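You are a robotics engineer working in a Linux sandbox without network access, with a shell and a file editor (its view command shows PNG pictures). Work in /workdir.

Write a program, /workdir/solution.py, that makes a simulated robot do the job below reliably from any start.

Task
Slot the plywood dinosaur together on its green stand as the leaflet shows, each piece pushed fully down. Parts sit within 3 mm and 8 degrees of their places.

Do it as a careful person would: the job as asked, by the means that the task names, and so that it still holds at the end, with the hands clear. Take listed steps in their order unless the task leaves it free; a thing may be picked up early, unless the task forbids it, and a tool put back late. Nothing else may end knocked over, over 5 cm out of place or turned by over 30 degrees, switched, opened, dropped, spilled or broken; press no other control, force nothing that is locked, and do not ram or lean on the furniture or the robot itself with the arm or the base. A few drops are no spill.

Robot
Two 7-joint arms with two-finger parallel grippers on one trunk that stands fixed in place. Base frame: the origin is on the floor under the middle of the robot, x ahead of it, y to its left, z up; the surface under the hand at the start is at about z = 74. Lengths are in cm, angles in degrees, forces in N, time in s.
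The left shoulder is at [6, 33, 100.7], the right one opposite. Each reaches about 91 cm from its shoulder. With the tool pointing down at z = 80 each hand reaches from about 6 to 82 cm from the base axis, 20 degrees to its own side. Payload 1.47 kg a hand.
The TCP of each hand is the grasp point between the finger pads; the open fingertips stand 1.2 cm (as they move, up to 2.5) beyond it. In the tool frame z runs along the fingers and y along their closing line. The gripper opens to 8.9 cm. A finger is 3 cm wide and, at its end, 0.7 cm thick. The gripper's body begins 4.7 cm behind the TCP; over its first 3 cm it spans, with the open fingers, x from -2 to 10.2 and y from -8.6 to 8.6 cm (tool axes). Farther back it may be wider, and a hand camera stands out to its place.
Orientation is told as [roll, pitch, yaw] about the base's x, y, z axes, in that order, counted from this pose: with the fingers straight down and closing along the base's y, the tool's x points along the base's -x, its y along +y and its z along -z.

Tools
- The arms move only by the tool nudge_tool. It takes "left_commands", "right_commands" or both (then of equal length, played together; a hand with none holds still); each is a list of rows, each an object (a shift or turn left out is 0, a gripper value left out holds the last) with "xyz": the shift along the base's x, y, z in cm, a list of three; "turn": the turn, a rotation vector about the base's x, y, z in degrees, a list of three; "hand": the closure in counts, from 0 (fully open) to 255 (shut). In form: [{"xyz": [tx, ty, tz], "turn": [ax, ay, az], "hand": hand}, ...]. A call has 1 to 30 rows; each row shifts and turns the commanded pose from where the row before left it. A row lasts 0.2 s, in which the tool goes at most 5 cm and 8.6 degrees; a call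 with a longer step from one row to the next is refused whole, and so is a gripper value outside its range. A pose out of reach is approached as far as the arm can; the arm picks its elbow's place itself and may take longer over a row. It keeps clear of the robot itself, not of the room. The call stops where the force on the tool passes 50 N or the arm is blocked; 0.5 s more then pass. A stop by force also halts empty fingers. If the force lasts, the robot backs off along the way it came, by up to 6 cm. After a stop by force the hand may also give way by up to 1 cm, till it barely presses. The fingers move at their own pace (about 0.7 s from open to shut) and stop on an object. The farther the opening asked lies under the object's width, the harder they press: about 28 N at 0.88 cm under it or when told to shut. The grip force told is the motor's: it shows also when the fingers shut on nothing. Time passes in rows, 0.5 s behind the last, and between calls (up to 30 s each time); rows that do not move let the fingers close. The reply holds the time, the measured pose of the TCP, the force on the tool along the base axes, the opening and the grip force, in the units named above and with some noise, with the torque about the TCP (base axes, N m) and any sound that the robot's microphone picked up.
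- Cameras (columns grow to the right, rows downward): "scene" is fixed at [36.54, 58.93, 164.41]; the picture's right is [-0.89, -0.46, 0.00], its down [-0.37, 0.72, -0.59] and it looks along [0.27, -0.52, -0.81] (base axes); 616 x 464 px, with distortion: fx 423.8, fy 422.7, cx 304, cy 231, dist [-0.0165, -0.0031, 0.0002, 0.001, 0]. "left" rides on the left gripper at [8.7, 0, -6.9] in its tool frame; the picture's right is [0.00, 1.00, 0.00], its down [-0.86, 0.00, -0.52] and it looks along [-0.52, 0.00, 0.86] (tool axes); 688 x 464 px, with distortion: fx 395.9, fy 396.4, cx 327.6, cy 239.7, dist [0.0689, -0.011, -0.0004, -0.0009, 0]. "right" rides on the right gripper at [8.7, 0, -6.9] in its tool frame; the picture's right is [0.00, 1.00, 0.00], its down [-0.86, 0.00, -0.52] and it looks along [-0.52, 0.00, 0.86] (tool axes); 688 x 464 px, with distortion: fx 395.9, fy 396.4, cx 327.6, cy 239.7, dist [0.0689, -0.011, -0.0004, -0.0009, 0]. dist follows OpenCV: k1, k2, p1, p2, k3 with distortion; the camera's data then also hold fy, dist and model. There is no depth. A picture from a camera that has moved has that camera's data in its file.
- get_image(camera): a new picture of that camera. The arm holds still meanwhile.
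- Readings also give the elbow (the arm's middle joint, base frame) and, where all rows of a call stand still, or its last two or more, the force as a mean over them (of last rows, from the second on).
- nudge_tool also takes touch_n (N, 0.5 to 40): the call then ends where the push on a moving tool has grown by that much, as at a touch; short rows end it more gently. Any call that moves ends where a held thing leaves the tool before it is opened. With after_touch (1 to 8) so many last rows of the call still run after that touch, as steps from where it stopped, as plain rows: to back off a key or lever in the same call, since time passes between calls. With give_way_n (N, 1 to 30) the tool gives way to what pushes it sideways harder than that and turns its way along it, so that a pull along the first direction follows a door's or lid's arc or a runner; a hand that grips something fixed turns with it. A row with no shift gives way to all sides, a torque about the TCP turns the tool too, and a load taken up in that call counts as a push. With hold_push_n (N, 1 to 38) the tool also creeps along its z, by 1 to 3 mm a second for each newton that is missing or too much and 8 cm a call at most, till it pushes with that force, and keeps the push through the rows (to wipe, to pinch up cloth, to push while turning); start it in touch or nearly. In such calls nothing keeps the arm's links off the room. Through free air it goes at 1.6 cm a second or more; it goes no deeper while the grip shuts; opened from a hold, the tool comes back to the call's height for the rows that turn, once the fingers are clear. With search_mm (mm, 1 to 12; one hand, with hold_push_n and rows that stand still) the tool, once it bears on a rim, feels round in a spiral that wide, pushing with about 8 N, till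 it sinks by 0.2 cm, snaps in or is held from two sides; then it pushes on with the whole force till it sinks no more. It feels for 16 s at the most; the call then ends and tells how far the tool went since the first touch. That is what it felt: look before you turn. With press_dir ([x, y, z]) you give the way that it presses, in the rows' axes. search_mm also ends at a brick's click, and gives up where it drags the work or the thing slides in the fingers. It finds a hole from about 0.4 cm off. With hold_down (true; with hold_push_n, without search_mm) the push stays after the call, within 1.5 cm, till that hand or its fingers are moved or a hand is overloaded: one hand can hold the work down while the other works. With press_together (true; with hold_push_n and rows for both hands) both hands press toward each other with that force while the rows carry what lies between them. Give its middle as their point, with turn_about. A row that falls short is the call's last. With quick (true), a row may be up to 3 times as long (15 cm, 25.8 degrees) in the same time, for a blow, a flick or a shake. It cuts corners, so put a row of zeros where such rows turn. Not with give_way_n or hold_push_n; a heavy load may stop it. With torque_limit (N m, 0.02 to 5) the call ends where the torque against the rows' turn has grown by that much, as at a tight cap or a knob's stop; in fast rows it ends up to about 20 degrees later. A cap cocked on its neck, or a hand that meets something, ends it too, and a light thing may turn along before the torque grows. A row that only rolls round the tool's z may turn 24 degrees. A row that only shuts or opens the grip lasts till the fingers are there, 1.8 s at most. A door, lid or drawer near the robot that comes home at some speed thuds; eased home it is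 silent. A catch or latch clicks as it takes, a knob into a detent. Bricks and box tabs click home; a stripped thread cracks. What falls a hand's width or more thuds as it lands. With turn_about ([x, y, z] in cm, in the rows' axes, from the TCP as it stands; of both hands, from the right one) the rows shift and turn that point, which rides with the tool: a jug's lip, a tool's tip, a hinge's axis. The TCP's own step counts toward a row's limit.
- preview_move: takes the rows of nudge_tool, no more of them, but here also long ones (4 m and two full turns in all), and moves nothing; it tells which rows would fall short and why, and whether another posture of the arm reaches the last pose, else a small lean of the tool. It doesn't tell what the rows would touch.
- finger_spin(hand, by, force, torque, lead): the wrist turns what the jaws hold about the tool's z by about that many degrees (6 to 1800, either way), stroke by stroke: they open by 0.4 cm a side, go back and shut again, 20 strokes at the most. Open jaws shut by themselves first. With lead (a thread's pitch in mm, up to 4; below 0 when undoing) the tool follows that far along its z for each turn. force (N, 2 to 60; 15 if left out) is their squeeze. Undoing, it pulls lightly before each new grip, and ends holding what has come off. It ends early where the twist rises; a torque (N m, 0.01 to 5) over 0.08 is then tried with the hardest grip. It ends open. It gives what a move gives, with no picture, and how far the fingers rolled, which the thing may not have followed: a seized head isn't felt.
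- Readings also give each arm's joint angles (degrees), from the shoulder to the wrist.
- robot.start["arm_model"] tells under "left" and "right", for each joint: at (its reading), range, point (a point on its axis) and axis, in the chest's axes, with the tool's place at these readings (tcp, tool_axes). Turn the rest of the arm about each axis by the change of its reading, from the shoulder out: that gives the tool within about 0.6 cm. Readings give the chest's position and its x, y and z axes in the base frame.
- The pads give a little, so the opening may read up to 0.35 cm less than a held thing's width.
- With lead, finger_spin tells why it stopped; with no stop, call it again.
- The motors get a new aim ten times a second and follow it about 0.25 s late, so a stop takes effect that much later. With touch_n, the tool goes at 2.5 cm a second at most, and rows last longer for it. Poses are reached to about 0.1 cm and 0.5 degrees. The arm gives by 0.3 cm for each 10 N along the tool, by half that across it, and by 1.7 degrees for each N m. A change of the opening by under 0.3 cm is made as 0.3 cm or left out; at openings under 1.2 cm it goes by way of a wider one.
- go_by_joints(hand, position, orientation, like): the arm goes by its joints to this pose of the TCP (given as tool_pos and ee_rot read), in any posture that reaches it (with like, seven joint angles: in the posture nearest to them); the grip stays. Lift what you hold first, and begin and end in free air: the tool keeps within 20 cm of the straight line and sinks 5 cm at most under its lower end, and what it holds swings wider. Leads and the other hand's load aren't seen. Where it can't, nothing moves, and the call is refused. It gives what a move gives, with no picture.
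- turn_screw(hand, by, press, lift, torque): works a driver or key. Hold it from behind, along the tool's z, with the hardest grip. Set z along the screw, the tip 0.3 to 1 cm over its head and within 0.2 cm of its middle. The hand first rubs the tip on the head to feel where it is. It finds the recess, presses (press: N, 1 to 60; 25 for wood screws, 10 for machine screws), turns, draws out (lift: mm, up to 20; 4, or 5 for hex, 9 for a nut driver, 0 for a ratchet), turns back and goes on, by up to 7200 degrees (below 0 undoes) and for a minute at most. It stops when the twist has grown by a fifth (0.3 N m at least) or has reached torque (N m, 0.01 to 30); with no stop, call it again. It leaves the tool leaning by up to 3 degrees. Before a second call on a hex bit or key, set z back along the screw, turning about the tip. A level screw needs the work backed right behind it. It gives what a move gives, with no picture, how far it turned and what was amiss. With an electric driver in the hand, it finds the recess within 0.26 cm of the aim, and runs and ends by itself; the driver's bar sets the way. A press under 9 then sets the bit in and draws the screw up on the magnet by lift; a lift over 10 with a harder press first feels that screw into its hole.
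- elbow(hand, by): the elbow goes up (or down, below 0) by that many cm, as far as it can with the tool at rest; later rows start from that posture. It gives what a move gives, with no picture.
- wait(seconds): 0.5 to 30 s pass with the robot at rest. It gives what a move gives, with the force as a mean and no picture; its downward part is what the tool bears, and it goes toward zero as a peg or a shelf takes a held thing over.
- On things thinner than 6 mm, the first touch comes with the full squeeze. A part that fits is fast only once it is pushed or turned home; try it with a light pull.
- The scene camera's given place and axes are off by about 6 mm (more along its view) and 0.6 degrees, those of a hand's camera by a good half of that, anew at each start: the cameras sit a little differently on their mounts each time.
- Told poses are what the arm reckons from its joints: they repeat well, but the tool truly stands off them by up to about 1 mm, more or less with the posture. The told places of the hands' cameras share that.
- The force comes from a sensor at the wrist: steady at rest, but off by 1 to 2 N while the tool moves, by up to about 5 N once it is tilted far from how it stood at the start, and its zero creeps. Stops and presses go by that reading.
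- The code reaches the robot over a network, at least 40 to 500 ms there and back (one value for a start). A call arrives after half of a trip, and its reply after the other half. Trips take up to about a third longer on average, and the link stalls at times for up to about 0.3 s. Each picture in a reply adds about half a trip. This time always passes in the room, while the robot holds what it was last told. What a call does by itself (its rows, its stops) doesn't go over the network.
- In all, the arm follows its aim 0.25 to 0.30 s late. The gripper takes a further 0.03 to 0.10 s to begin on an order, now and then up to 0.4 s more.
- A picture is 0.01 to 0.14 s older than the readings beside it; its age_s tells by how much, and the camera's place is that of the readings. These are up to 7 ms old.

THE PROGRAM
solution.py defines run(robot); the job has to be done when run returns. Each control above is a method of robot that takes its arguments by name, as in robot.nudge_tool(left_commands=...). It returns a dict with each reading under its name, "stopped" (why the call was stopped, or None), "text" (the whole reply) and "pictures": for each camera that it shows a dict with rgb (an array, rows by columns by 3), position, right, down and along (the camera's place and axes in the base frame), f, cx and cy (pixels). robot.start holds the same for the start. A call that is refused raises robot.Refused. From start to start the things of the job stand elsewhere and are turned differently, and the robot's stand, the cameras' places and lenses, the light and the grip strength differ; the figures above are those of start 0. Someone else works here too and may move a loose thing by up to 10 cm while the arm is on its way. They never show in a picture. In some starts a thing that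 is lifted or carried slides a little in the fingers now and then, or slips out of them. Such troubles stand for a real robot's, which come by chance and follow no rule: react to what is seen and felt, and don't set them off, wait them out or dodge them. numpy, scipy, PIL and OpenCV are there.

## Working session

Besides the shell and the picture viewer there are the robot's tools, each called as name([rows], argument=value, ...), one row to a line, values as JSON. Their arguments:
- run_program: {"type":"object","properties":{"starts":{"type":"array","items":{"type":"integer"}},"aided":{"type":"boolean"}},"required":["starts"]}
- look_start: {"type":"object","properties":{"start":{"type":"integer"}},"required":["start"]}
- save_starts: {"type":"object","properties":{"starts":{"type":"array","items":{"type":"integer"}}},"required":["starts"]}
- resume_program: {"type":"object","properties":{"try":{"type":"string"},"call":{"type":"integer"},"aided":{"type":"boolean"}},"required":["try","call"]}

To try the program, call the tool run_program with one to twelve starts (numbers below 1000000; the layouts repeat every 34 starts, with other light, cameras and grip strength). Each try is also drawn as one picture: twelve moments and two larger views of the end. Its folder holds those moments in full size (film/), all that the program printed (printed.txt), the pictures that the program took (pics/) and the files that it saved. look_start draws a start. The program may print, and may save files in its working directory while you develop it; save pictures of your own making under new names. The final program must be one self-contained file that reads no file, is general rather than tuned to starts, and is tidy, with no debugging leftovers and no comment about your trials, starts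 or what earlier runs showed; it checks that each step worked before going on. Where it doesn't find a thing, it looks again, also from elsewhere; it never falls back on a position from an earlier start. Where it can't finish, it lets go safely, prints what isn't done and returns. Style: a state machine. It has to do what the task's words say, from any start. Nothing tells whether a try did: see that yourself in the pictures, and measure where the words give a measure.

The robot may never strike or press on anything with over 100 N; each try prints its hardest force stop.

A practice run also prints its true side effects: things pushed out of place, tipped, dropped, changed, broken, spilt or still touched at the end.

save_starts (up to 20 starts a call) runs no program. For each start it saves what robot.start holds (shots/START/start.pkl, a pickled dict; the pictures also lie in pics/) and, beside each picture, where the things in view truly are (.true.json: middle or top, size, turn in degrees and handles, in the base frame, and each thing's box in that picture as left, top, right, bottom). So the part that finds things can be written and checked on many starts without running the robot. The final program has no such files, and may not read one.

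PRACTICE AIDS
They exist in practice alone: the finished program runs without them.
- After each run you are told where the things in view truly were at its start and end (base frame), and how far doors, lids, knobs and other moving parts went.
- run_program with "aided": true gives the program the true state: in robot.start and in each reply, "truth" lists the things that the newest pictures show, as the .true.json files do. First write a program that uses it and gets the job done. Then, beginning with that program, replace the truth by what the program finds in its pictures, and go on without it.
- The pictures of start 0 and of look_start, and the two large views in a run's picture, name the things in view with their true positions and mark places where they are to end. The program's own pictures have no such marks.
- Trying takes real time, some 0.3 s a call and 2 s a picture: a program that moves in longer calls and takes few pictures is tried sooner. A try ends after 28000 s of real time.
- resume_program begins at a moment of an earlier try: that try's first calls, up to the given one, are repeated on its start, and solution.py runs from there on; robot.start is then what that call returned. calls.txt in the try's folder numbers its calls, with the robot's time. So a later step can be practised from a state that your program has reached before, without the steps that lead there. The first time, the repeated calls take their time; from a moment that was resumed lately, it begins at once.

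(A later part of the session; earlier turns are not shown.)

```bash
cd /workdir && ls && wc -l src/* && cat build.sh && cat src/55_search.py
```

```text
build.sh
dev
pics
runs
shots
solution.py
src
src_v1
src_v2
start0
view
   11 src/00_head.py
  216 src/10_geometry.py
  194 src/20_parts.py
  166 src/30_vision.py
  240 src/40_arm.py
  229 src/50_scene.py
  156 src/55_search.py
   65 src/58_grips.py
  214 src/60_plan.py
  444 src/70_job.py
 1935 total
#!/bin/bash
cd /workdir; cat src/*.py "$@" > solution.py
mkdir -p /tmp/smoke && cd /tmp/smoke && python3 - <<'P'
import runpy,pickle,ast,builtins,dis,types
g=runpy.run_path('/workdir/solution.py')
def walk(c):
    for i in dis.get_instructions(c):
        if i.opname in('LOAD_GLOBAL',) and i.argval not in g and not hasattr(builtins,i.argval) and i.argval not in('SPY','JOB','SHORT'): print('undefined',i.argval,c.co_name)
    for k in c.co_consts:
        if isinstance(k,types.CodeType): walk(k)
walk(compile(open('/workdir/solution.py').read(),'s','exec'))
class R:
    start=pickle.load(open('/workdir/shots/0/start.pkl','rb'))
    class Refused(Exception): pass
    def nudge_tool(s,**k): raise SystemExit('smoke ok')
g['run'](R())
P


# ---------------------------------------------------------------- finding a piece in any pose

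class Traces:
    """What one view says about a missing piece, ray by ray: for it where its colour shows and nothing
    known accounts for that, against it where another colour shows."""

    FOCAL, FAR = 160, 150

    def __init__(self, view, colour, bodies, backdrop):
        self.half = (view.size / view.focal * self.FOCAL / 2).astype(int)
        self.from_base = inverse(view.T)
        eye = view.T[:3, 3]
        ends = apply(view.T, grid(*(np.arange(-n, n + 1) / self.FOCAL for n in self.half), 1) * self.FAR)
        pixels = view.project(ends)
        to_table = (eye[2] - TABLE_Z) / np.maximum(eye[2] - ends[..., 2], 1e-3)
        bodies = [*bodies, *view.blinds]
        cuts = np.array([body.shape.cuts(apply(inverse(body.T), ends.reshape(-1, 3)), apply(inverse(body.T), eye), 0.1)
                         .reshape(to_table.shape) for body in bodies] + [to_table])
        self.depth = np.float32(cuts.min(0) * self.FAR + 1) * view.shows(pixels)
        self.depth[[0, -1]] = self.depth[:, [0, -1]] = 0

        match, rgb = view.match(colour, pixels), view.sample(view.rgb, pixels) + 1
        brightness = rgb.sum(-1)
        tint = rgb / brightness[..., None]
        brighter = brightness * cv2.blur(match, (61, 61)) / (cv2.blur(match * brightness, (61, 61)) + 1)
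        foremost = cuts.argmin(0)
        known = backdrop[map_cells(eye + (ends - eye) * to_table[..., None])] & (foremost == len(bodies))
        known = known * np.clip((1.5 - brighter) / 0.25, 0, 1)
        for i, body in enumerate(bodies):
            covered = foremost == i
            likeness = 1
            if body.shape.colour:
                own = tint[covered & (view.match(body.shape.colour, pixels) > 0.5)]
                likeness = len(own) and np.clip(2 - np.linalg.norm(tint - np.median(own, 0), axis=-1) / 0.035, 0, 1)
            known = np.maximum(known, likeness * cv2.dilate(np.uint8(covered), np.ones((3, 3))))
        mismatch = 1 - np.maximum(match, 0.8 * view.match(IN_SHADE.get(colour, colour), pixels))
        self.evidence = cv2.medianBlur(np.float32(match * (1 - known)), 3) - 0.7 * mismatch
        self.view, self.match, self.shade = view, match * (brightness > np.median(brightness) / 2), np.log(brightness)
        self.blur(0.5)

    def blur(self, rays):
        self.blurred = cv2.GaussianBlur(self.evidence, (0, 0), rays)

    def _rays(self, poses, points):
        """The ray of each point in each pose, and its weight: none if hidden, most on a near face that looks this way."""
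        local = np.float32(self.from_base @ poses)
        x, y, z = (local[:, axis, :3] @ np.float32(points.T) + local[:, axis, 3:] for axis in range(3))
        z = np.maximum(z, 1)
        column, row = (np.clip(u * self.FOCAL / z + n + 0.5, 0, 2 * n).astype(int) for u, n in zip((x, y), self.half))
        sight = np.stack([x.mean(1), y.mean(1), z.mean(1)], 1)
        far = np.linalg.norm(sight, axis=1)
        size = (0.25 + 0.75 * np.abs(np.sum(sight * local[:, :3, 2], 1)) / far) * (36 / np.maximum(far, 30)) ** 2
        return (row, column), size[:, None] * (z < self.depth[row, column])

    def votes(self, poses, points):
        """For each pose, the mean evidence at the piece's points."""
        rays, weights = self._rays(poses, points)
        return (self.blurred[rays] * weights).mean(1)

    def steps(self, poses, within, without):
        """For each pose, how much of the outline has a step in brightness across it."""
        (inner, weights), (outer, outer_weights) = self._rays(poses, within), self._rays(poses, without)
        steps = np.minimum(np.abs(self.shade[inner] - self.shade[outer]) / 0.12, 1)
        return (steps * self.match[inner] * np.minimum(weights, outer_weights)).mean(1)


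class Search:
    """Tries a swarm of poses against the views, and lets the best of them improve by small random changes."""

    def __init__(self, scene, views, piece):
        self.scene, self.piece, shape = scene, piece, piece.shape
        self.others = scene.bodies(without=[piece])
        self.traces = [Traces(view, shape.colour, self.others, scene.backdrop[shape.colour]) for view in views]
        self.points = shape.inner_points(math.sqrt(shape.area / 70), 0.1)
        rim, outward = (array[::round(shape.radius / 2)] for array in shape.rim())
        self.within, self.without = rim - 0.35 * outward, rim + 0.5 * outward
        self.random = np.random.default_rng(0)

    def scores(self, poses):
        heights = poses[:, 2, :3] @ self.points.T + poses[:, 2, 3:]
        return (sum(traces.votes(poses, self.points) + 0.5 * traces.steps(poses, self.within, self.without)
                    for traces in self.traces) - np.maximum(TABLE_Z - heights, 0).mean(1))

    def spots(self, near):
        """Groups of places at which several views show the piece's colour, the most promising first."""
        places = np.vstack([grid(MAP_X[::2], MAP_Y[::2], TABLE_Z + z).reshape(-1, 3) for z in np.arange(0.4, 22, 1.2)])
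        support = sum(traces.votes(poses_at(places), np.zeros((1, 3))) for traces in self.traces)
        support /= 1 + (np.linalg.norm((places - near)[:, :2], axis=1) / 20) ** 2
        for _ in range(6):
            around = np.linalg.norm(places - places[support.argmax()], axis=1) < self.piece.shape.radius + 3
            yield places[around][np.argsort(-support[around])[:round(4 * self.piece.shape.area)]]
            support[around] = -1

    def seeds(self, places, count):
        """Random poses that each cover one of the places."""
        attitudes = Rotation.from_quat(self.random.normal(size=(count, 4)))
        return poses_at(self.random.choice(places, count) - attitudes.apply(self.random.choice(self.points, count)),
                        attitudes)

    def varied(self, poses, sigma, reach, tries):
        """For each pose, some that lie within about `reach` of it, in the proportions of sigma."""
        shape = self.piece.shape
        levers = np.linalg.norm(self.points.std(0) * (1 - np.eye(3)), axis=1)
        steps = self.random.normal(size=(len(poses), tries, 6)) * np.linspace(0, reach, tries)[:, None]
        shifts, turns = np.split(steps.reshape(-1, 6) * sigma, 2, axis=1)
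        turns = Rotation.from_rotvec(turns / max(sigma[3:]) / levers)
        changes = poses_at(shifts / max(sigma[:3]) + shape.middle - turns.apply(shape.middle), turns)
        return poses[:, None] @ changes.reshape(-1, tries, 4, 4)

    def best_distinct(self, poses, count):
        poses = poses[np.argsort(-self.scores(poses))[:5 * count]]
        marks = np.array([[apply(T @ way, self.points[::6]) for way in self.piece.turns] for T in poses])
        kept = []
        for i in range(len(poses)):
            if np.linalg.norm(marks[kept] - marks[i, 0], axis=-1).mean(-1).min(initial=9) > 0.8:
                kept.append(i)
        return poses[kept[:count]]

    def fitted(self, T, sigma):
        """How well the edges agree with the pictures once the pose is fitted to them, and that pose."""
        body = Body(self.piece.shape, Link(T, sigma))
        shots = [(traces.view, [body], self.others) for traces in self.traces]
        fit(shots, list(body.chain), (8, 5, 3, 2))
        inside = np.any([other.shape.holds(apply(inverse(other.T) @ body.T, self.points)) for other in self.others], 0)
        return agreement(shots) * (1 - inside.mean()), body.T

    def outcomes(self, poses, sigma):
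        for count, blur, reach in ((300, 3, 1.5), (100, 2, 1.0), (40, 1.2, 0.5), (20, 0.7, 0.25)):
            for traces in self.traces:
                traces.blur(blur)
            poses = self.best_distinct(poses, count)
            for _ in range(8):
                trials = self.varied(poses, sigma, reach, 24)
                poses = trials[np.arange(len(poses)), self.scores(np.vstack(trials)).reshape(len(poses), -1).argmax(1)]
        return [self.fitted(T, sigma) for T in self.best_distinct(poses, 8)]

    def on_table(self, near):
        """The best outcome for a piece that stands in a groove or slot, or lies anywhere."""
        piece, every = self.piece, self.traces
        standing = np.array([base.link.T @ seat @ shift(aside) for base, seat in self.scene.parking_places(piece)
                             for aside in np.arange(-5, 5, 0.25)] + [self.scene.as_mounted(piece).T])
        options = [self.fitted(T, IN_GROOVE) for T in self.best_distinct(standing, round(piece.shape.radius))]
        for places in self.spots(near):
            if best_of(options)[0] > 0.85:
                break
            self.traces = sorted(every, key=lambda traces: traces.view.distance(places[0]))[:8]
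            options += self.outcomes(self.seeds(places, 30000), LOOSE)
        return best_of(options)

    def in_hand(self, sigma):
        """The best outcome for a held piece that has slid, or has turned about the line between the pads."""
        pinch = self.piece.holder.T @ shift(z=TIP - 0.5)
        turned = np.array([pinch @ turn("y", angle) @ inverse(pinch) @ self.piece.T for angle in range(-70, 71, 2)])
        return best_of(self.outcomes(np.vstack(self.varied(turned, sigma, 2, 200)), sigma))
```

```bash
cd /workdir && cat src/70_job.py
```

```text
# ---------------------------------------------------------------- the job

HOVER = 3.0
SURVEY_POINTS = ((60, -20), (45, -5), (42, 25), (60, 20), (80, 20), (60, 52))
MOST_SETBACKS, MOST_GRIPS = 8, 20


class Job:
    """The state machine. Each state does one step, checks it, and returns the next state."""

    def __init__(self, robot):
        self.robot = robot
        self.arms = left, right = Arm(robot, "left"), Arm(robot, "right")
        left.other, right.other = right, left
        self.scene = Scene()
        self.plan = None
        self.views, self.tried = [], []
        self.fewest_unmounted = len(self.scene.pieces)
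        self.setbacks = self.grips = self.jams = 0

    def run(self):
        state = self.get_ready
        while state:
            try:
                state = state()
            except (Trouble, self.robot.Refused) as trouble:
                state = self.recover(trouble)

    def recover(self, trouble):
        print(f"Setback: {trouble}.")
        self.setbacks += 1
        self.views = []
        for piece in self.scene.pieces:
            if piece.holder in self.arms and not piece.holder.holding:
                piece.lose()
        if self.setbacks <= MOST_SETBACKS:
            return self.withdraw
        return self.set_down if self.setbacks <= MOST_SETBACKS + 2 else self.report

    # States that find things

    def get_ready(self):
        for arm in self.arms:
            arm.rise(max(0.5, self.resting(arm)[2, 3] - arm.T[2, 3]))
            self.rest(arm)
        return self.survey

    def withdraw(self):
        for arm in self.arms:
            if not arm.holding and gap(arm.T, self.resting(arm))[0] > 2:
                arm.set_opening(min(max(arm.opening + 0.4, RELEASE_OPENING), FULL_OPENING))
                arm.advance(-STANDOFF, step=1.5)
        return self.examine if self.load() else self.survey

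    def survey(self):
        scene, self.views = self.scene, []
        for x, y in SURVEY_POINTS:
            self.views += self.look_at(np.array([x, y, TABLE_Z]), 50, [(180, 25), (None, 60)])
        for base in scene.bases:
            if not (base.found and scene.agreement(self.views, base) > 0.6 or scene.find_base(self.views, base) or base.found):
                raise Trouble(f"the {base.name} was not found")
        return self.take_stock

    def take_stock(self):
        """Looks closely at each base: for the cameras' mounts, the bases' places and the pieces on them."""
        scene = self.scene
        views = {base: self.look_around(apply(base.link.T, (0, 0, 4)))
                 for base in sorted(scene.bases, key=lambda base: -base.place[1])}
        close = sum(views.values(), [])
        self.views += close
        cameras = [arm.mount_error for arm in self.arms] + [view.chain[0] for view in close]
        shots = [shot for base in views for shot in scene.shots(views[base], [base])]
        fit(shots, cameras + [base.link for base in scene.bases], (8, 5, 3))
        for base in scene.bases:
            scene.pin_down(views[base], base)
        fit(shots, cameras + [base.link for base in scene.bases], (5, 3))
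        scene.find_leaflet(self.views)
        for piece in sorted(scene.pieces, key=lambda piece: -piece.shape.radius):
            if not piece.link:
                scene.find_stored(close, piece)
        resting = scene.bodies(without=[self.load()])
        fit(scene.shots(close, resting), cameras + [body.link for body in resting], (3, 2))
        if not scene.backdrop:
            scene.note_backdrop(self.views)
        if not self.load():
            scene.forget_missing(self.views, scene.pieces)
        return self.choose

    def search(self):
        scene = self.scene
        piece = next(piece for piece in scene.pieces if not piece.holder)
        _, T = Search(scene, self.views, piece).on_table(piece.last_seen)
        point = apply(T, piece.shape.middle)
        views = sorted(self.views + self.look_around(point), key=lambda view: view.distance(point))
        closer = Search(scene, views[:8], piece)
        score, T = best_of([closer.fitted(T, LOOSE), closer.on_table(point)])
        if score < FOUND:
            raise Trouble(f"the {piece.name} was not found")
        scene.note_found(piece, T)
        return self.choose

    def examine(self):
        """Lifts the held piece clear of what is below, and finds how it hangs in the fingers."""
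        piece = self.load()
        arm = piece.holder
        for _ in range(3):
            planner, grip = self.planner_for(arm)
            self.follow(arm, planner.route(arm, arm.T, arm.T, grip) or [arm.T], step=2)
            views = [arm.look()]
            if arm.holds_faces() or self.scene.agreement(views, piece) < AGREES:
                self.post_watcher(arm.other, piece.middle, piece.T[:3, 2])
                views = self.look_with_both(arm)
            if self.scene.find_in_hand(views, piece) < 1.5:
                break
        return self.choose if self.views else self.survey

    # States that decide

    def choose(self):
        scene = self.scene
        if self.grips > MOST_GRIPS:
            return self.set_down
        if self.load():
            return self.choose_seat
        if any(not piece.holder for piece in scene.pieces):
            return self.search
        if scene.group(scene.table)[1:]:
            return self.gather
        if not scene.unmounted():
            return self.inspect
        piece, *later = scene.unmounted()
        for other in later * (piece is scene.backbone):
            planner = Planner(scene, self.arms, other)
            self.plan = planner.is_under_backbone(other.T, margin=0.8) and planner.relay(planner.top_holds(), other.T)
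            if self.plan:
                return self.pick
        planner = Planner(scene, self.arms, piece)
        self.plan = planner.direct(planner.top_holds(), piece.T) or planner.relay(planner.top_holds(), piece.T)
        if not self.plan:
            raise Trouble(f"no hand can fetch the {piece.name}")
        return self.pick

    def choose_seat(self):
        """A held piece goes onto the dinosaur, or else into a groove or the other hand for a new grip."""
        piece = self.load()
        planner, grip = self.planner_for(piece.holder)
        holds = [(piece.holder, grip)]
        is_due = piece is self.scene.unmounted()[0] and self.jams < 3
        self.plan = is_due and planner.direct(holds) or planner.relay(holds)
        return self.carry if self.plan else self.hand_over

    # States that take hold of a piece

    def pick(self):
        _, piece, arm, grip, _, _ = self.plan
        self.rest(arm.other)
        self.travel(arm, piece.T @ grip.T)
        arm.set_opening(grip.opening)
        if self.scene.refit([arm.look()], piece.holder) < AGREES:
            raise Trouble(f"the {piece.name} is no longer where it was")
        target = upright(piece.T) @ grip.T
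        self.come_down(arm, target)
        arm.settle(target, (0, 0, 0))
        self.take(arm, piece, upright(piece.T), grip)
        if not arm.rise(2, touch_n=10):
            raise Trouble(f"the {piece.name} sticks in its groove")
        return self.carry

    def gather(self):
        scene = self.scene
        piece = scene.group(scene.table)[1]
        for arm in self.arms:
            self.rest(arm)
        rescues = itertools.islice(Planner(scene, self.arms, piece).rescues(self.tried), 30)
        for arm, grip, way_out in rescues:
            if arm.has_posture_for(piece.T @ grip.T):
                break
        else:
            raise Trouble(f"no hand can get at the {piece.name}")
        self.tried.append(piece.T @ grip.T)
        self.travel(arm, piece.T @ grip.T @ shift(z=-STANDOFF))
        arm.set_opening(grip.opening)
        self.come_down(arm, piece.T @ grip.T @ shift(z=-STANDOFF))
        scene.refit_piece([arm.look()], piece)
        lengthening = tip_length(grip.width) - tip_length(grip.opening)
        target = piece.T @ grip.T @ shift(z=lengthening)
        arm.settle(target @ shift(z=-STANDOFF), (0, 0, STANDOFF))
        arm.move(target @ shift(z=0.6 * (grip.width > PLY)), step=0.25, touch_n=3)
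        if (inverse(arm.T) @ target)[2, 3] > 0.4:
            raise Trouble(f"the fingers met something beside the {piece.name}")
        if lengthening > 0.3:
            arm.advance(0.15 - lengthening)
        self.take(arm, piece, piece.T, grip)
        if not arm.move(pose(way_out) @ arm.T, touch_n=8):
            arm.move(target, touch_n=3)
            arm.let_go(grip.opening)
            raise Trouble(f"the {piece.name} is caught")
        return self.examine

    def hand_over(self):
        scene, piece = self.scene, self.load()
        giver, taker = piece.holder, piece.holder.other
        planner, held = self.planner_for(giver)
        grip = planner.second_grip(giver, taker)
        if not grip:
            raise Trouble(f"the {piece.name} offers no grip to the other hand")
        taker.set_opening(FULL_OPENING)
        for T in planner.meetings(giver, taker, grip)[:24:3]:
            self.rest(taker)
            if self.swing(giver, T @ held.T) and self.swing(taker, T @ grip.T @ shift(z=-12)):
                if taker.can_follow([T @ grip.T]):
                    break
        else:
            raise Trouble("the hands cannot meet")
        for standoff in (STANDOFF, 0):
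            piece.attach(giver, piece.link.T, LOOSE)
            if scene.refit_piece(self.look_with_both(taker), piece) < AGREES:
                raise Trouble(f"the {piece.name} is not seen in the hand")
            taker.set_opening(grip.opening + 0.6)
            target = piece.T @ grip.T @ shift(z=-standoff)
            if not taker.move(target @ shift(z=1 - STANDOFF), target, touch_n=5):
                raise Trouble(f"the {taker.side} hand ran into the {piece.name}")
            taker.settle(target, (0, 0, 0))
        self.take(taker, piece, piece.T, grip)
        giver.let_go(min(giver.opening + 1, FULL_OPENING))
        giver.advance(-2 * STANDOFF, step=1.5)
        self.rest(giver)
        return self.choose

    # States that put a piece in its seat

    def carry(self):
        _, _, arm, _, holder, _ = self.plan
        self.rest(arm.other)
        self.travel(arm, shift(z=self.stroke() + HOVER) @ self.aim())
        if self.scene.refit([arm.look()], holder) < AGREES:
            raise Trouble(f"the {holder.name} is no longer where it was")
        return self.align

    def align(self):
        _, piece, arm, _, holder, _ = self.plan
        self.come_down(arm, shift(z=self.stroke() + HOVER) @ self.aim())
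        self.post_watcher(arm.other, apply(piece.T, (0, 1, 0)), piece.T[:3, 2])
        views = self.look_with_both(arm)
        self.scene.refit(views, holder)
        self.scene.find_in_hand(views, piece)
        if self.scene.refit(views, holder, held=piece) < AGREES:
            raise Trouble(f"the {holder.name} is no longer where it was")
        if self.scene.agreement(views, piece) < AGREES:
            raise Trouble(f"the {piece.name} is not seen in the hand")
        return self.insert

    def insert(self):
        _, piece, arm, _, holder, seat = self.plan
        target = self.aim()
        entry = shift(z=self.stroke() + 0.5) @ target
        arm.move(entry, step=1)
        arm.settle(entry, apply(piece.link.T, (0, 1, 0)))
        lined_up = arm.T

        def short():
            return arm.T[2, 3] - target[2, 3]

        arm.rise(-short() - 1, step=0.3, touch_n=5)
        for x, z in ((0, 0), (1, 0), (-1, 0), (0, 1), (0, -1)):
            if short() > 0.25:
                aside = pose((holder.link.T @ seat)[:3, :3] @ (x, 0, z) * 0.13)
                arm.move(shift(z=arm.T[2, 3] - lined_up[2, 3] + 0.3) @ aside @ lined_up)
                arm.rise(-short() - 1, step=0.3, touch_n=11 if short() < self.stroke() - 0.5 else 5)
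        if -0.6 < short() < 0.25:
            return self.release
        self.jams += 1
        arm.rise(self.stroke() + HOVER - short(), step=1)
        if self.jams % 3 == 0:
            raise Trouble(f"the {piece.name} does not go in")
        return self.align

    def release(self):
        _, piece, arm, _, holder, seat = self.plan
        scene = self.scene
        arm.let_go(RELEASE_OPENING)
        piece.attach(holder, seat, IN_PLACE if holder is scene.stand else IN_GROOVE)
        arm.rise(piece.bite + 3, step=1)
        views = self.look_with_both(arm)
        scene.refit(views, holder)
        if scene.forget_missing(views, [piece]):
            raise Trouble(f"the {piece.name} is not seen in its seat")
        if len(scene.unmounted()) < self.fewest_unmounted:
            self.fewest_unmounted -= 1
            self.setbacks, self.grips, self.tried = 0, 0, []
        return self.choose

    # States that end the job

    def inspect(self):
        scene = self.scene
        views = self.look_around(apply(scene.stand.T, (0, 0, 10)))
        if scene.refit(views, scene.stand) < AGREES:
            raise Trouble("the stand is no longer where it was")
        if scene.forget_missing(views, scene.pieces):
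            raise Trouble("not every piece is seen in its place")
        return self.set_down

    def set_down(self):
        """Lays what a hand still holds on the clearest spot between the bases, and takes both hands away."""
        piece = self.load()
        if piece:
            arm = piece.holder
            planner, grip = self.planner_for(arm)
            self.rest(arm.other)
            targets = (pose(spot, self.resting(arm)[:3, :3]) for spot in planner.clear_spots())
            self.travel(arm, next((T for T in targets if arm.reaches(T) and planner.route(arm, T, T, grip)), arm.T))
            arm.rise(TABLE_Z - arm.T[2, 3], touch_n=3)
            arm.let_go(min(arm.opening + 1.5, FULL_OPENING))
            piece.lose()
        for arm in self.arms:
            self.rest(arm)
        return self.report

    def report(self):
        undone = ", ".join(piece.name for piece in self.scene.unmounted())
        print(f"Not mounted: {undone}." if undone else "All pieces are mounted.")

    # Helpers

    def load(self):
        return next((piece for piece in self.scene.pieces if piece.holder in self.arms), None)

    def planner_for(self, arm):
        """A planner for the arm's ways, and the grip that it has on its load, if any."""
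        load = self.load() if arm.holding else None
        return Planner(self.scene, self.arms, load), load and Grip(0, inverse(load.link.T))

    def aim(self):
        """The tool's pose at which the held piece is in its seat."""
        _, piece, _, _, holder, seat = self.plan
        return holder.link.T @ seat @ inverse(piece.link.T)

    def stroke(self):
        return self.plan.piece.stroke if self.plan.holder is self.scene.stand else 1.4

    def take(self, arm, piece, T, grip):
        """Shuts the fingers on the piece, which is at the pose T."""
        self.grips += 1
        held = inverse(arm.T) @ T
        if not arm.grasp(grip.width):
            arm.set_opening(grip.opening)
            raise Trouble(f"the fingers missed the {piece.name}")
        piece.attach(arm, clamped(held) if grip.width == PLY else held, IN_HAND)
        self.jams = 0

    # Moving about

    @staticmethod
    def resting(arm):
        return shift(arm.shoulder[0] + 48, arm.shoulder[1] + 22 * arm.sign, TABLE_Z + 36) @ turn("z", 180) @ DOWN

    @staticmethod
    def follow(arm, poses, **options):
        if max(gap(arm.T, poses[-1])) > 0.6 and not arm.move(*poses, **options):
            raise Trouble(f"the {arm.side} hand was stopped on its way")

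    @staticmethod
    def come_down(arm, target):
        arm.move(shift(z=arm.T[2, 3] - target[2, 3]) @ target)
        if not arm.move(target, touch_n=6):
            raise Trouble(f"the {arm.side} hand met something on its way down")

    def travel(self, arm, target):
        """Goes over everything to a pose straight above the target."""
        planner, grip = self.planner_for(arm)
        route = planner.route(arm, arm.T, target, grip)
        above = route or planner.route(arm, target, target, grip)
        if not above:
            raise Trouble(f"the {arm.side} hand does not reach its aim")
        if route and arm.joints[5] > 25:
            self.follow(arm, route[:1], step=2)
            if arm.can_follow(route):
                self.follow(arm, route)
        if (max(gap(arm.T, above[-1])) > 1.5 or arm.is_wound_up()) and not self.swing(arm, above[-1]):
            raise Trouble(f"the {arm.side} hand did not get to its aim")

    def swing(self, arm, target):
        """Goes to a target in free air by the joints, high over everything; False where it can't."""
        planner, grip = self.planner_for(arm)
        start, end = planner.aloft(arm, arm.T, grip), planner.aloft(arm, target, grip)
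        self.follow(arm, planner.route(arm, arm.T, start, grip) or [start])
        straight = planner.aloft(arm, pointing_down(start), grip)
        if not (arm.move_by_joints(end) or gap(start, straight)[1] > 30 and arm.move_by_joints(straight)
                and arm.move_by_joints(end)):
            return False
        self.follow(arm, planner.route(arm, end, target, grip) or [target])
        return True

    def rest(self, arm):
        if math.dist(arm.T[:2, 3], self.resting(arm)[:2, 3]) > 2 and not self.swing(arm, self.resting(arm)):
            self.travel(arm, self.resting(arm))

    # Looking

    def look_at(self, point, distance, sights):
        """A free hand's view of the point from the first sight that it reaches, in a list that is else empty.
        A sight is a heading (None: from the shoulder) and a tilt; each setback brings other headings."""
        arm = min(self.arms, key=lambda arm: (arm.holding, math.dist(arm.shoulder, point)))
        self.rest(arm.other)
        for heading, tilt in sights:
            heading = bearing(point - arm.shoulder) + 180 if heading is None else heading
            target = arm.sighting(point, distance, heading + (0, 15, -15)[self.setbacks % 3], tilt)
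            if arm.reaches(target, spare=1) and self.swing(arm, target):
                arm.set_opening(FULL_OPENING)
                return [arm.look()]
        return []

    def look_around(self, point):
        arm = min(self.arms, key=lambda arm: (arm.holding, math.dist(arm.shoulder, point)))
        ahead = bearing(point - arm.shoulder) + 180
        sides = ([(90, 0), (ahead + 45, 60)], [(ahead, 30)], [(ahead, 0), (ahead, 60)], [(270, 0), (ahead - 45, 60)])
        return [view for sights in sides for view in self.look_at(point, 36, sights)]

    def post_watcher(self, watcher, point, normal):
        """Brings the free hand's camera to where it sees the face of the held piece."""
        ahead = bearing(point - watcher.shoulder)
        options = []
        for swing, tilt, distance in itertools.product(range(-40, 41, 10), (65, 75), (30, 36, 42, 50, 60)):
            target = watcher.sighting(point, distance, ahead + swing + 180, tilt)
            askew = abs(wrap(2 * (ahead + swing - bearing(normal)))) / 2
            if watcher.reaches(target, spare=5) and watcher.room(target) > 18:
                options.append(((askew / 30) ** 2 + (swing / 40) ** 2 + distance / 10 - tilt / 20, target))
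        watcher.set_opening(FULL_OPENING)
        for _, target in by_cost(options)[self.setbacks % 3 + self.jams % 3:16:2]:
            if gap(watcher.T, target)[0] < 3 or self.swing(watcher, target):
                break

    @staticmethod
    def look_with_both(arm):
        views = [arm.look(), arm.other.look()]
        views[0].blinds = views[1].blinds = views[0].blinds + views[1].blinds
        return views


def run(robot):
    Job(robot).run()
```

```bash
cd /workdir && cat src/00_head.py src/10_geometry.py src/20_parts.py
```

```text
"""Slots the plywood dinosaur together on its green stand."""

import itertools
import math
from collections import Counter, namedtuple

import cv2
import numpy as np
from scipy.spatial.transform import Rotation, Slerp


# ---------------------------------------------------------------- poses (4 x 4, cm and degrees)

def pose(xyz=(0, 0, 0), rot=None):
    T = np.eye(4)
    T[:3, 3] = xyz
    if rot is not None:
        T[:3, :3] = rot
    return T


def poses_at(places, attitudes=Rotation.identity()):
    poses = np.tile(np.eye(4), (len(places), 1, 1))
    poses[:, :3, :3], poses[:, :3, 3] = attitudes.as_matrix(), places
    return poses


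def shift(x=0.0, y=0.0, z=0.0):
    return pose((x, y, z))


def turn(axis, degrees):
    c, s = math.cos(math.radians(degrees)), math.sin(math.radians(degrees))
    i, j = {"x": (1, 2), "y": (2, 0), "z": (0, 1)}[axis]
    T = np.eye(4)
    T[i, i], T[i, j], T[j, i], T[j, j] = c, -s, s, c
    return T


def inverse(T):
    return pose(-T[:3, :3].T @ T[:3, 3], T[:3, :3].T)


def apply(T, points):
    return np.asarray(points) @ T[:3, :3].T + T[:3, 3]


def rot_matrix(vector):
    return cv2.Rodrigues(np.asarray(vector, float))[0]


def rot_vector(matrix):
    return Rotation.from_matrix(matrix).as_rotvec()


def gap(A, B):
    """Distance and angle between two poses."""
    angle = np.linalg.norm(rot_vector(A[:3, :3].T @ B[:3, :3]))
    return np.linalg.norm(A[:3, 3] - B[:3, 3]), math.degrees(angle)


def grid(xs, ys, z):
    """Points in rows and columns."""
    return np.stack(np.broadcast_arrays(xs[None], ys[:, None], float(z)), -1)


def bearing(vector):
    return math.degrees(math.atan2(vector[1], vector[0]))


def wrap(degrees):
    return (degrees + 180) % 360 - 180


def by_cost(options):
    return sorted(options, key=lambda option: option[0])


def best_of(options):
    return max(options, key=lambda option: option[0])


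# ---------------------------------------------------------------- shapes

class Shape:
    """An outline in x and y (with holes, if more loops follow), drawn out from z0 to z1."""

    CELL = 0.04
    BORDER = 3.0

    def __init__(self, loops, z0, z1, colour, spacing=0.3):
        self.loops = [self._wound(np.array(loop, float), outer=i == 0) for i, loop in enumerate(loops)]
        self.colour = colour
        self.low = np.append(self.loops[0].min(0), z0)
        self.high = np.append(self.loops[0].max(0), z1)
        self.middle = (self.low + self.high) / 2
        self.radius = math.dist(self.low, self.middle)
        self._map_distances()
        self._sample_edges(spacing)

    @staticmethod
    def _wound(loop, outer):
        ahead = np.roll(loop, -1, 0)
        anticlockwise = np.sum(loop[:, 0] * ahead[:, 1] - loop[:, 1] * ahead[:, 0]) > 0
        return loop if anticlockwise == outer else loop[::-1]

    def _map_distances(self):
        self.corner = self.low[:2] - self.BORDER
        size = np.ceil((self.high[:2] + self.BORDER - self.corner) / self.CELL).astype(int)
        solid = np.zeros(size[::-1], np.uint8)
        cv2.fillPoly(solid, [np.round((loop - self.corner) / self.CELL * 16).astype(np.int32)
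                             for loop in self.loops], 1, shift=4)
        outside = cv2.distanceTransform(1 - solid, cv2.DIST_L2, 5)
        inside = cv2.distanceTransform(solid, cv2.DIST_L2, 5)
        self.distances = (outside - inside + solid) * self.CELL
        self.area = solid.sum() * self.CELL ** 2

    def _sample_edges(self, spacing):
        """Points on all edges, with the edge's direction and the normals of its two faces."""
        rows = []
        z0, z1 = self.low[2], self.high[2]
        for loop in self.loops:
            sides = np.roll(loop, -1, 0) - loop
            lengths = np.linalg.norm(sides, axis=1)
            along = sides / lengths[:, None]
            out = along[:, ::-1] * (1, -1)
            for i, corner in enumerate(loop):
                count = int(lengths[i] / spacing + 0.25)
                for k in range(count):
                    point = corner + sides[i] * (k + 0.5) / count
                    rows += [[*point, z, *along[i], 0, 0, 0, side, *out[i], 0] for z, side in ((z0, -1), (z1, 1))]
                if along[i] @ out[i - 1] < -1e-6:
                    count = max(2, int((z1 - z0) / spacing))
                    rows += [[*corner, z0 + (z1 - z0) * (k + 1) / (count + 1), 0, 0, 1, *out[i - 1], 0, *out[i], 0]
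                             for k in range(count)]
        self.points, self.tangents, self.normals_a, self.normals_b = np.split(np.array(rows), 4, axis=1)
        self.sharp = np.sum(self.normals_a * self.normals_b, 1) < 0.6

    def outline_distance(self, points):
        """Distance from the outline in x and y; below zero inside."""
        cell = np.rint((points[..., :2] - self.corner) / self.CELL).astype(int)
        rows, columns = self.distances.shape
        return self.distances[np.clip(cell[..., 1], 0, rows - 1), np.clip(cell[..., 0], 0, columns - 1)]

    def box_distance(self, points):
        return (np.abs(points - self.middle) - (self.high - self.middle)).max(-1)

    def is_near(self, points, margin):
        """Whether any of the points is within the margin (up to BORDER) of the solid."""
        points = points[self.box_distance(points) < margin]
        return len(points) > 0 and self.outline_distance(points).min() < margin

    def holds(self, points):
        return (self.box_distance(points) < 0) & (self.outline_distance(points) < 0)

    def rim(self):
        """Points on the outline in the middle plane, and the outward normals there."""
        top = self.normals_a[:, 2] > 0
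        return self.points[top] - (0, 0, self.high[2] - self.middle[2]), self.normals_b[top]

    def wall_points(self, spacing):
        """The outline at both faces, and in layers between them."""
        half = self.high[2] - self.middle[2]
        return np.vstack([self.rim()[0] + (0, 0, z) for z in np.linspace(-half, half, 2 + int(2 * half / spacing))])

    def inner_points(self, spacing, margin):
        """A grid of points in the middle plane, at least margin inside the outline."""
        half = np.floor((self.high - self.middle)[:2] / spacing)
        points = grid(*(np.arange(-n, n + 1) * spacing for n in half), 0).reshape(-1, 3) + self.middle
        return points[self.outline_distance(points) < -margin]

    def cuts(self, points, eye, margin):
        """How far from the eye (0) to each point (1) the line of sight meets the solid, grown by margin;
        infinite where it doesn't."""
        ray = points - eye
        ray[np.abs(ray) < 1e-9] = 1e-9
        a, b = (self.low - margin - eye) / ray, (self.high + margin - eye) / ray
        enter = np.maximum(np.minimum(a, b).max(1), 0)
        leave = np.minimum(np.maximum(a, b).min(1), 1)
        near = enter < leave
        steps = enter[near, None] + (leave - enter)[near, None] * np.linspace(0, 1, 20)
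        inside = self.outline_distance(eye + steps[..., None] * ray[near, None]) < margin
        shares = np.full(len(points), np.inf)
        shares[near] = np.where(inside, steps, np.inf).min(1)
        return shares

    def hides(self, points, eye, margin):
        return np.isfinite(self.cuts(points, eye, margin))


class Link:
    """One pose in a chain of poses. A fit may change it by about sigma (three cm, three degrees)."""

    def __init__(self, T, sigma=(0,) * 6):
        self.reset(T, sigma)

    def reset(self, T, sigma):
        self.base = self.T = T
        self.sigma = np.array(sigma, float) * ((1,) * 3 + (math.radians(1),) * 3)
        self.change = np.zeros(6)

    def step(self, step):
        self.change = self.change + step
        by = self.change * self.sigma
        self.T = self.base @ pose(by[:3], rot_matrix(by[3:]))


def chained(chain):
    T = np.eye(4)
    for link in chain:
        T = T @ link.T
    return T


class Body:
    """A shape at the end of a chain of links."""

    def __init__(self, shape, *chain):
        self.shape, self.chain = shape, chain

    @property
    def T(self):
        return chained(self.chain)

    @property
    def middle(self):
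        return apply(self.T, self.shape.middle)


def arc(centre, radii, start, end, count):
    angles = np.radians(np.linspace(start, end, count))
    return list(np.stack([np.cos(angles), np.sin(angles)], 1) * radii + centre)


def mirrored(half):
    return [(x, y) for x, y in half] + [(-x, y) for x, y in half[::-1] if x > 1e-6]


# ---------------------------------------------------------------- the kit
# A piece's own frame has x across it, y up from its lowest edge and z through the ply.
# The stand's frame has x toward the tail and z up from the table.

TABLE_Z = 74.0
PLY = 0.6
SLOT = 0.31
CHAMFER = 0.15
UPRIGHT = turn("x", 90)
CROSSWISE = turn("z", 90) @ UPRIGHT
FLIP = turn("y", 180)

# Hue (degrees), its tolerance, and the least and the most saturation.
COLOURS = {
    "wood": (33, 7, 0.36, 0.68), "stand": (105, 17, 0.42, 0.8),
    "red": (0, 7, 0.6, 1), "orange": (20, 6, 0.75, 1), "yellow": (44, 6, 0.7, 1),
    "green": (120, 16, 0.42, 1), "teal": (172, 18, 0.4, 1), "blue": (220, 14, 0.35, 1),
    "purple": (277, 22, 0.35, 1), "pink": (341, 10, 0.45, 0.85), "brown": (21, 6, 0.45, 0.84),
    "white": (0, 360, -1, 0.38),
}
IN_SHADE = {"white": "wood"}

# The backbone's twelve slots from the head to the tail, and the height of each one's end.
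STATIONS = ["horns", "frill", "red rib", "front legs", "orange rib", "yellow rib", "green rib", "teal rib",
            "hind legs", "blue rib", "purple rib", "pink rib"]
STATION_X = dict(zip(STATIONS, 2.8 * (np.arange(12) - 5.5)))
STATION_SEAT = dict(zip(STATIONS, (2.54, 3.16, 3.94, 4.46, 5.17, 5.69, 5.52, 5.36, 4.56, 3.76, 2.4, 1.3)))
BACKBONE_ON_STAND = shift(0.4, 0, 9.24)
GROOVES = 3.5 * (np.arange(6) - 2.5)
GROOVE_FLOOR = 0.8

LEAFLET = ["front legs", "hind legs", "backbone", "orange rib", "red rib", "teal rib", "green rib", "yellow rib",
           "pink rib", "purple rib", "blue rib", "horns", "frill"]

# Height, end of the slot, and the outer and inner ellipse (half width, half height, height of the middle).
RIBS = {
    "red": (9.6, 4.98, (4.0, 5.24, 2.75), (2.6, 2.77, 0.73)),
    "orange": (10.96, 6.19, (5.0, 5.95, 3.4), (3.62, 3.79, 0.88)),
    "yellow": (11.81, 6.96, (5.7, 6.35, 3.84), (4.3, 4.44, 1.03)),
    "green": (11.35, 6.58, (5.4, 6.12, 3.63), (4.0, 4.04, 1.02)),
    "teal": (10.42, 5.71, (4.7, 5.68, 3.13), (3.33, 3.39, 0.8)),
    "blue": (8.71, 4.19, (3.5, 4.78, 2.31), (2.15, 2.23, 0.46)),
    "purple": (7.72, 3.4, (2.8, 4.25, 1.87), (1.43, 1.52, 0.39)),
    "pink": (6.64, 2.69, (2.2, 3.55, 1.48), (0.82, 1.08, 0.23)),
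}


def upright(T):
    """The pose of a piece at T, without its lean."""
    return shift(*T[:3, 3]) @ turn("z", bearing(T[:, 0])) @ UPRIGHT


def slot_side(seat, mouth):
    """Half of a slot on a piece's middle line, from its end to its mouth."""
    return [(0, seat), (SLOT, seat), (SLOT, mouth + math.copysign(CHAMFER, seat - mouth)), (SLOT + CHAMFER, mouth)]


def rib_outline(height, seat, outer, inner):
    def flank(ellipse, top_x):
        a, b, middle = ellipse
        return arc((0, middle), (a, b), -math.degrees(math.asin(middle / b)),
                   math.degrees(math.acos(top_x / a)), int(3 + 2.5 * b))
    arch = flank(inner, SLOT + CHAMFER)
    knob = arc((0, height - 0.7), (0.7, 0.7), 17, 90, 4)
    return mirrored(slot_side(seat, arch[-1][1]) + arch[-2::-1] + flank(outer, 1.08) + knob)


def legs_outline(height, foot, shoulder):
    leg = [(-1.9, 9.4), (-1.2, 6.9), (-1, 3.2), (-1, CHAMFER), (CHAMFER - 1, 0), (1 - CHAMFER, 0), (1, CHAMFER),
           (1, 3.2), (1.4, 7.07)]
    belly = [(0, 9.1), (foot / 2 - 0.95, 9.18)]
    return mirrored(belly + [(foot + x, y) for x, y in leg] + shoulder + slot_side(height - 1.8, height)[::-1])


def frill_outline():
    half = slot_side(2.0, 0) + arc((0, 3.43), (4.03, 4.25), -54, -22, 3)
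    for angle, lobe in zip((0, 30, 60), arc((0, 3.43), (4.06, 4.25), 0, 60, 3)):
        half += arc(lobe, (0.83, 0.83), angle - 100, angle + 100, 8)
    return mirrored(half + arc((0, 7.68), (0.83, 0.83), -10, 90, 4))


def horns_outline():
    return mirrored(slot_side(1.8, 0) + [(1.7, 0), (2, 0.3), (2, 3.8), (2.3, 6), (1.92, 7.82), (1.7, 8.1), (1.46, 8.1),
                                         (1.31, 7.82), (1.13, 6.2), (0.55, 4.8), (0, 4.8)])


def backbone_outline():
    back = [(-21.47, 0.6), (-21.27, 1.3), (-20.1, 2.76), (-20.1, 4.57), (-18.74, 3.59), (-16.04, 4.66), (-12.72, 5.21),
            (-9.24, 6.37), (-4.24, 7.55), (-1.63, 8.06), (6.11, 7.53), (9.82, 5.88), (13.26, 3.89), (16.24, 2.43),
            (20.05, 0.56)]
    belly = [(-21.47, 0.4), (-21, 0), (-17.05, 0), (-14.54, 0.49), (-11.74, 1.34), (-7.04, 2.41), (-1.56, 3.26),
             (5.26, 3), (9.54, 1.86), (13.04, 0.5), (15.8, 0), (20.05, 0)]

    def slotted(line, names, inward):
        points = [p for p in line if all(abs(p[0] - STATION_X[name]) > 0.55 for name in names)]
        for name in names:
            x, seat = STATION_X[name], STATION_SEAT[name]
            xs = x + np.array([-SLOT - CHAMFER, -SLOT, SLOT, SLOT + CHAMFER])
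            mouth = list(zip(xs, np.interp(xs, *zip(*line)) + inward * CHAMFER * np.array([0, 1, 1, 0])))
            at = sum(p[0] < x for p in points)
            points[at:at] = mouth[:2] + [(x - SLOT, seat), (x + SLOT, seat)] + mouth[2:]
        return points

    legs = [name for name in STATIONS if name.endswith("legs")]
    return slotted(back, [name for name in STATIONS if name not in legs], -1) + slotted(belly, legs, 1)[::-1]


def stand_shape():
    corners = [(13.8, 5.3), (-13.8, 5.3), (-13.8, -5.3), (13.8, -5.3)]
    outline = [p for i, corner in enumerate(corners) for p in arc(corner, (2.2, 2.2), 90 * i, 90 * i + 90, 7)]
    return Shape([outline], 0, 2.6, "stand")


def grooved_shape(width, length, grooves):
    top = [(x + side * 0.375, z) for x in grooves
           for side, z in ((-1, 2.2), (-1, GROOVE_FLOOR), (1, GROOVE_FLOOR), (1, 2.2))]
    outline = [(-width / 2, 0), (-width / 2, 2.2)] + top + [(width / 2, 2.2), (width / 2, 0)]
    return Shape([outline], -length / 2, length / 2, "wood", 0.5)


class Base(Body):
    """What stands flat on the table: the stand, a slotted block, the grooved batten or the leaflet."""

    def __init__(self, name, shape, attitude, size=None, grooves=()):
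        self.name, self.size, self.grooves = name, size, grooves
        self.link = Link(np.eye(4))
        self.found = False
        super().__init__(shape, self.link, Link(attitude))

    def put(self, x, y, yaw, doubt):
        self.link.reset(shift(x, y, TABLE_Z) @ turn("z", yaw), (doubt, doubt, 0.05, 0.05, 0.05, 4 * doubt))

    @property
    def place(self):
        return self.link.T[0, 3], self.link.T[1, 3], bearing(self.link.T[:, 0])


class Piece(Body):
    """A plywood piece. Goal is its pose on the stand; it meets its slot `stroke` above that."""

    def __init__(self, name, outline, colour, goal, stroke, bite):
        super().__init__(Shape([outline], -PLY / 2, PLY / 2, colour))
        self.name, self.goal, self.stroke, self.bite = name, goal, stroke, bite
        self.turns, self.faces = [np.eye(4)], [np.eye(4)]
        (self.faces if name == "backbone" else self.turns).append(FLIP)
        self.holder = self.link = self.last_seen = None

    def attach(self, holder, T, sigma):
        """From now on the piece goes with the holder, at about the pose T in the holder's frame."""
        self.holder, self.link = holder, Link(T, sigma)
        self.chain = (holder.link, self.link)

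    def lose(self):
        self.holder, self.last_seen = None, self.middle


def make_bases():
    block = grooved_shape(21.5, 13, GROOVES)
    grooves = [shift(x, 0, GROOVE_FLOOR) @ CROSSWISE for x in GROOVES]
    return [Base("stand", stand_shape(), np.eye(4), (32, 15, 2.6)),
            Base("batten", grooved_shape(5, 42, [0]), CROSSWISE, (42, 5, 2.2), [shift(z=GROOVE_FLOOR) @ UPRIGHT]),
            Base("block", block, UPRIGHT, (21.5, 13, 2.2), grooves),
            Base("block", block, UPRIGHT, (21.5, 13, 2.2), grooves)]


def make_leaflet():
    return Base("leaflet", Shape([[(9.65, 0), (-3.9, 26.5), (-9.65, 0)]], -21, 21, "white", 0.6), CROSSWISE)


def make_pieces():
    def crossing(name, outline, colour, seat, stroke, bite):
        goal = BACKBONE_ON_STAND @ shift(STATION_X[name], 0, STATION_SEAT[name] - seat) @ CROSSWISE
        return Piece(name, outline, colour, goal, stroke, bite)

    front = legs_outline(14.7, 3.3, [(3.93, 12.1), (3.48, 13), (3.1, 13.7), (2.56, 14.2), (2.02, 14.55), (1.3, 14.7)])
    hind = legs_outline(14.8, 4.4, [(5.03, 12.3), (4.56, 13.1), (4.08, 13.8), (3.42, 14.3), (2.78, 14.65), (2.2, 14.8)])
    pieces = [crossing("front legs", front, "wood", 12.9, 1.8, 3.5),
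              crossing("hind legs", hind, "wood", 13.0, 1.8, 3.5),
              Piece("backbone", backbone_outline(), "wood", BACKBONE_ON_STAND @ UPRIGHT, 4.0, 3.5),
              crossing("horns", horns_outline(), "white", 1.8, 4.2, 3.3),
              crossing("frill", frill_outline(), "brown", 2.0, 4.3, 3.0)]
    pieces += [crossing(f"{colour} rib", rib_outline(*rib), colour, rib[1], 4.2, 2.2) for colour, rib in RIBS.items()]
    return sorted(pieces, key=lambda piece: LEAFLET.index(piece.name))
```

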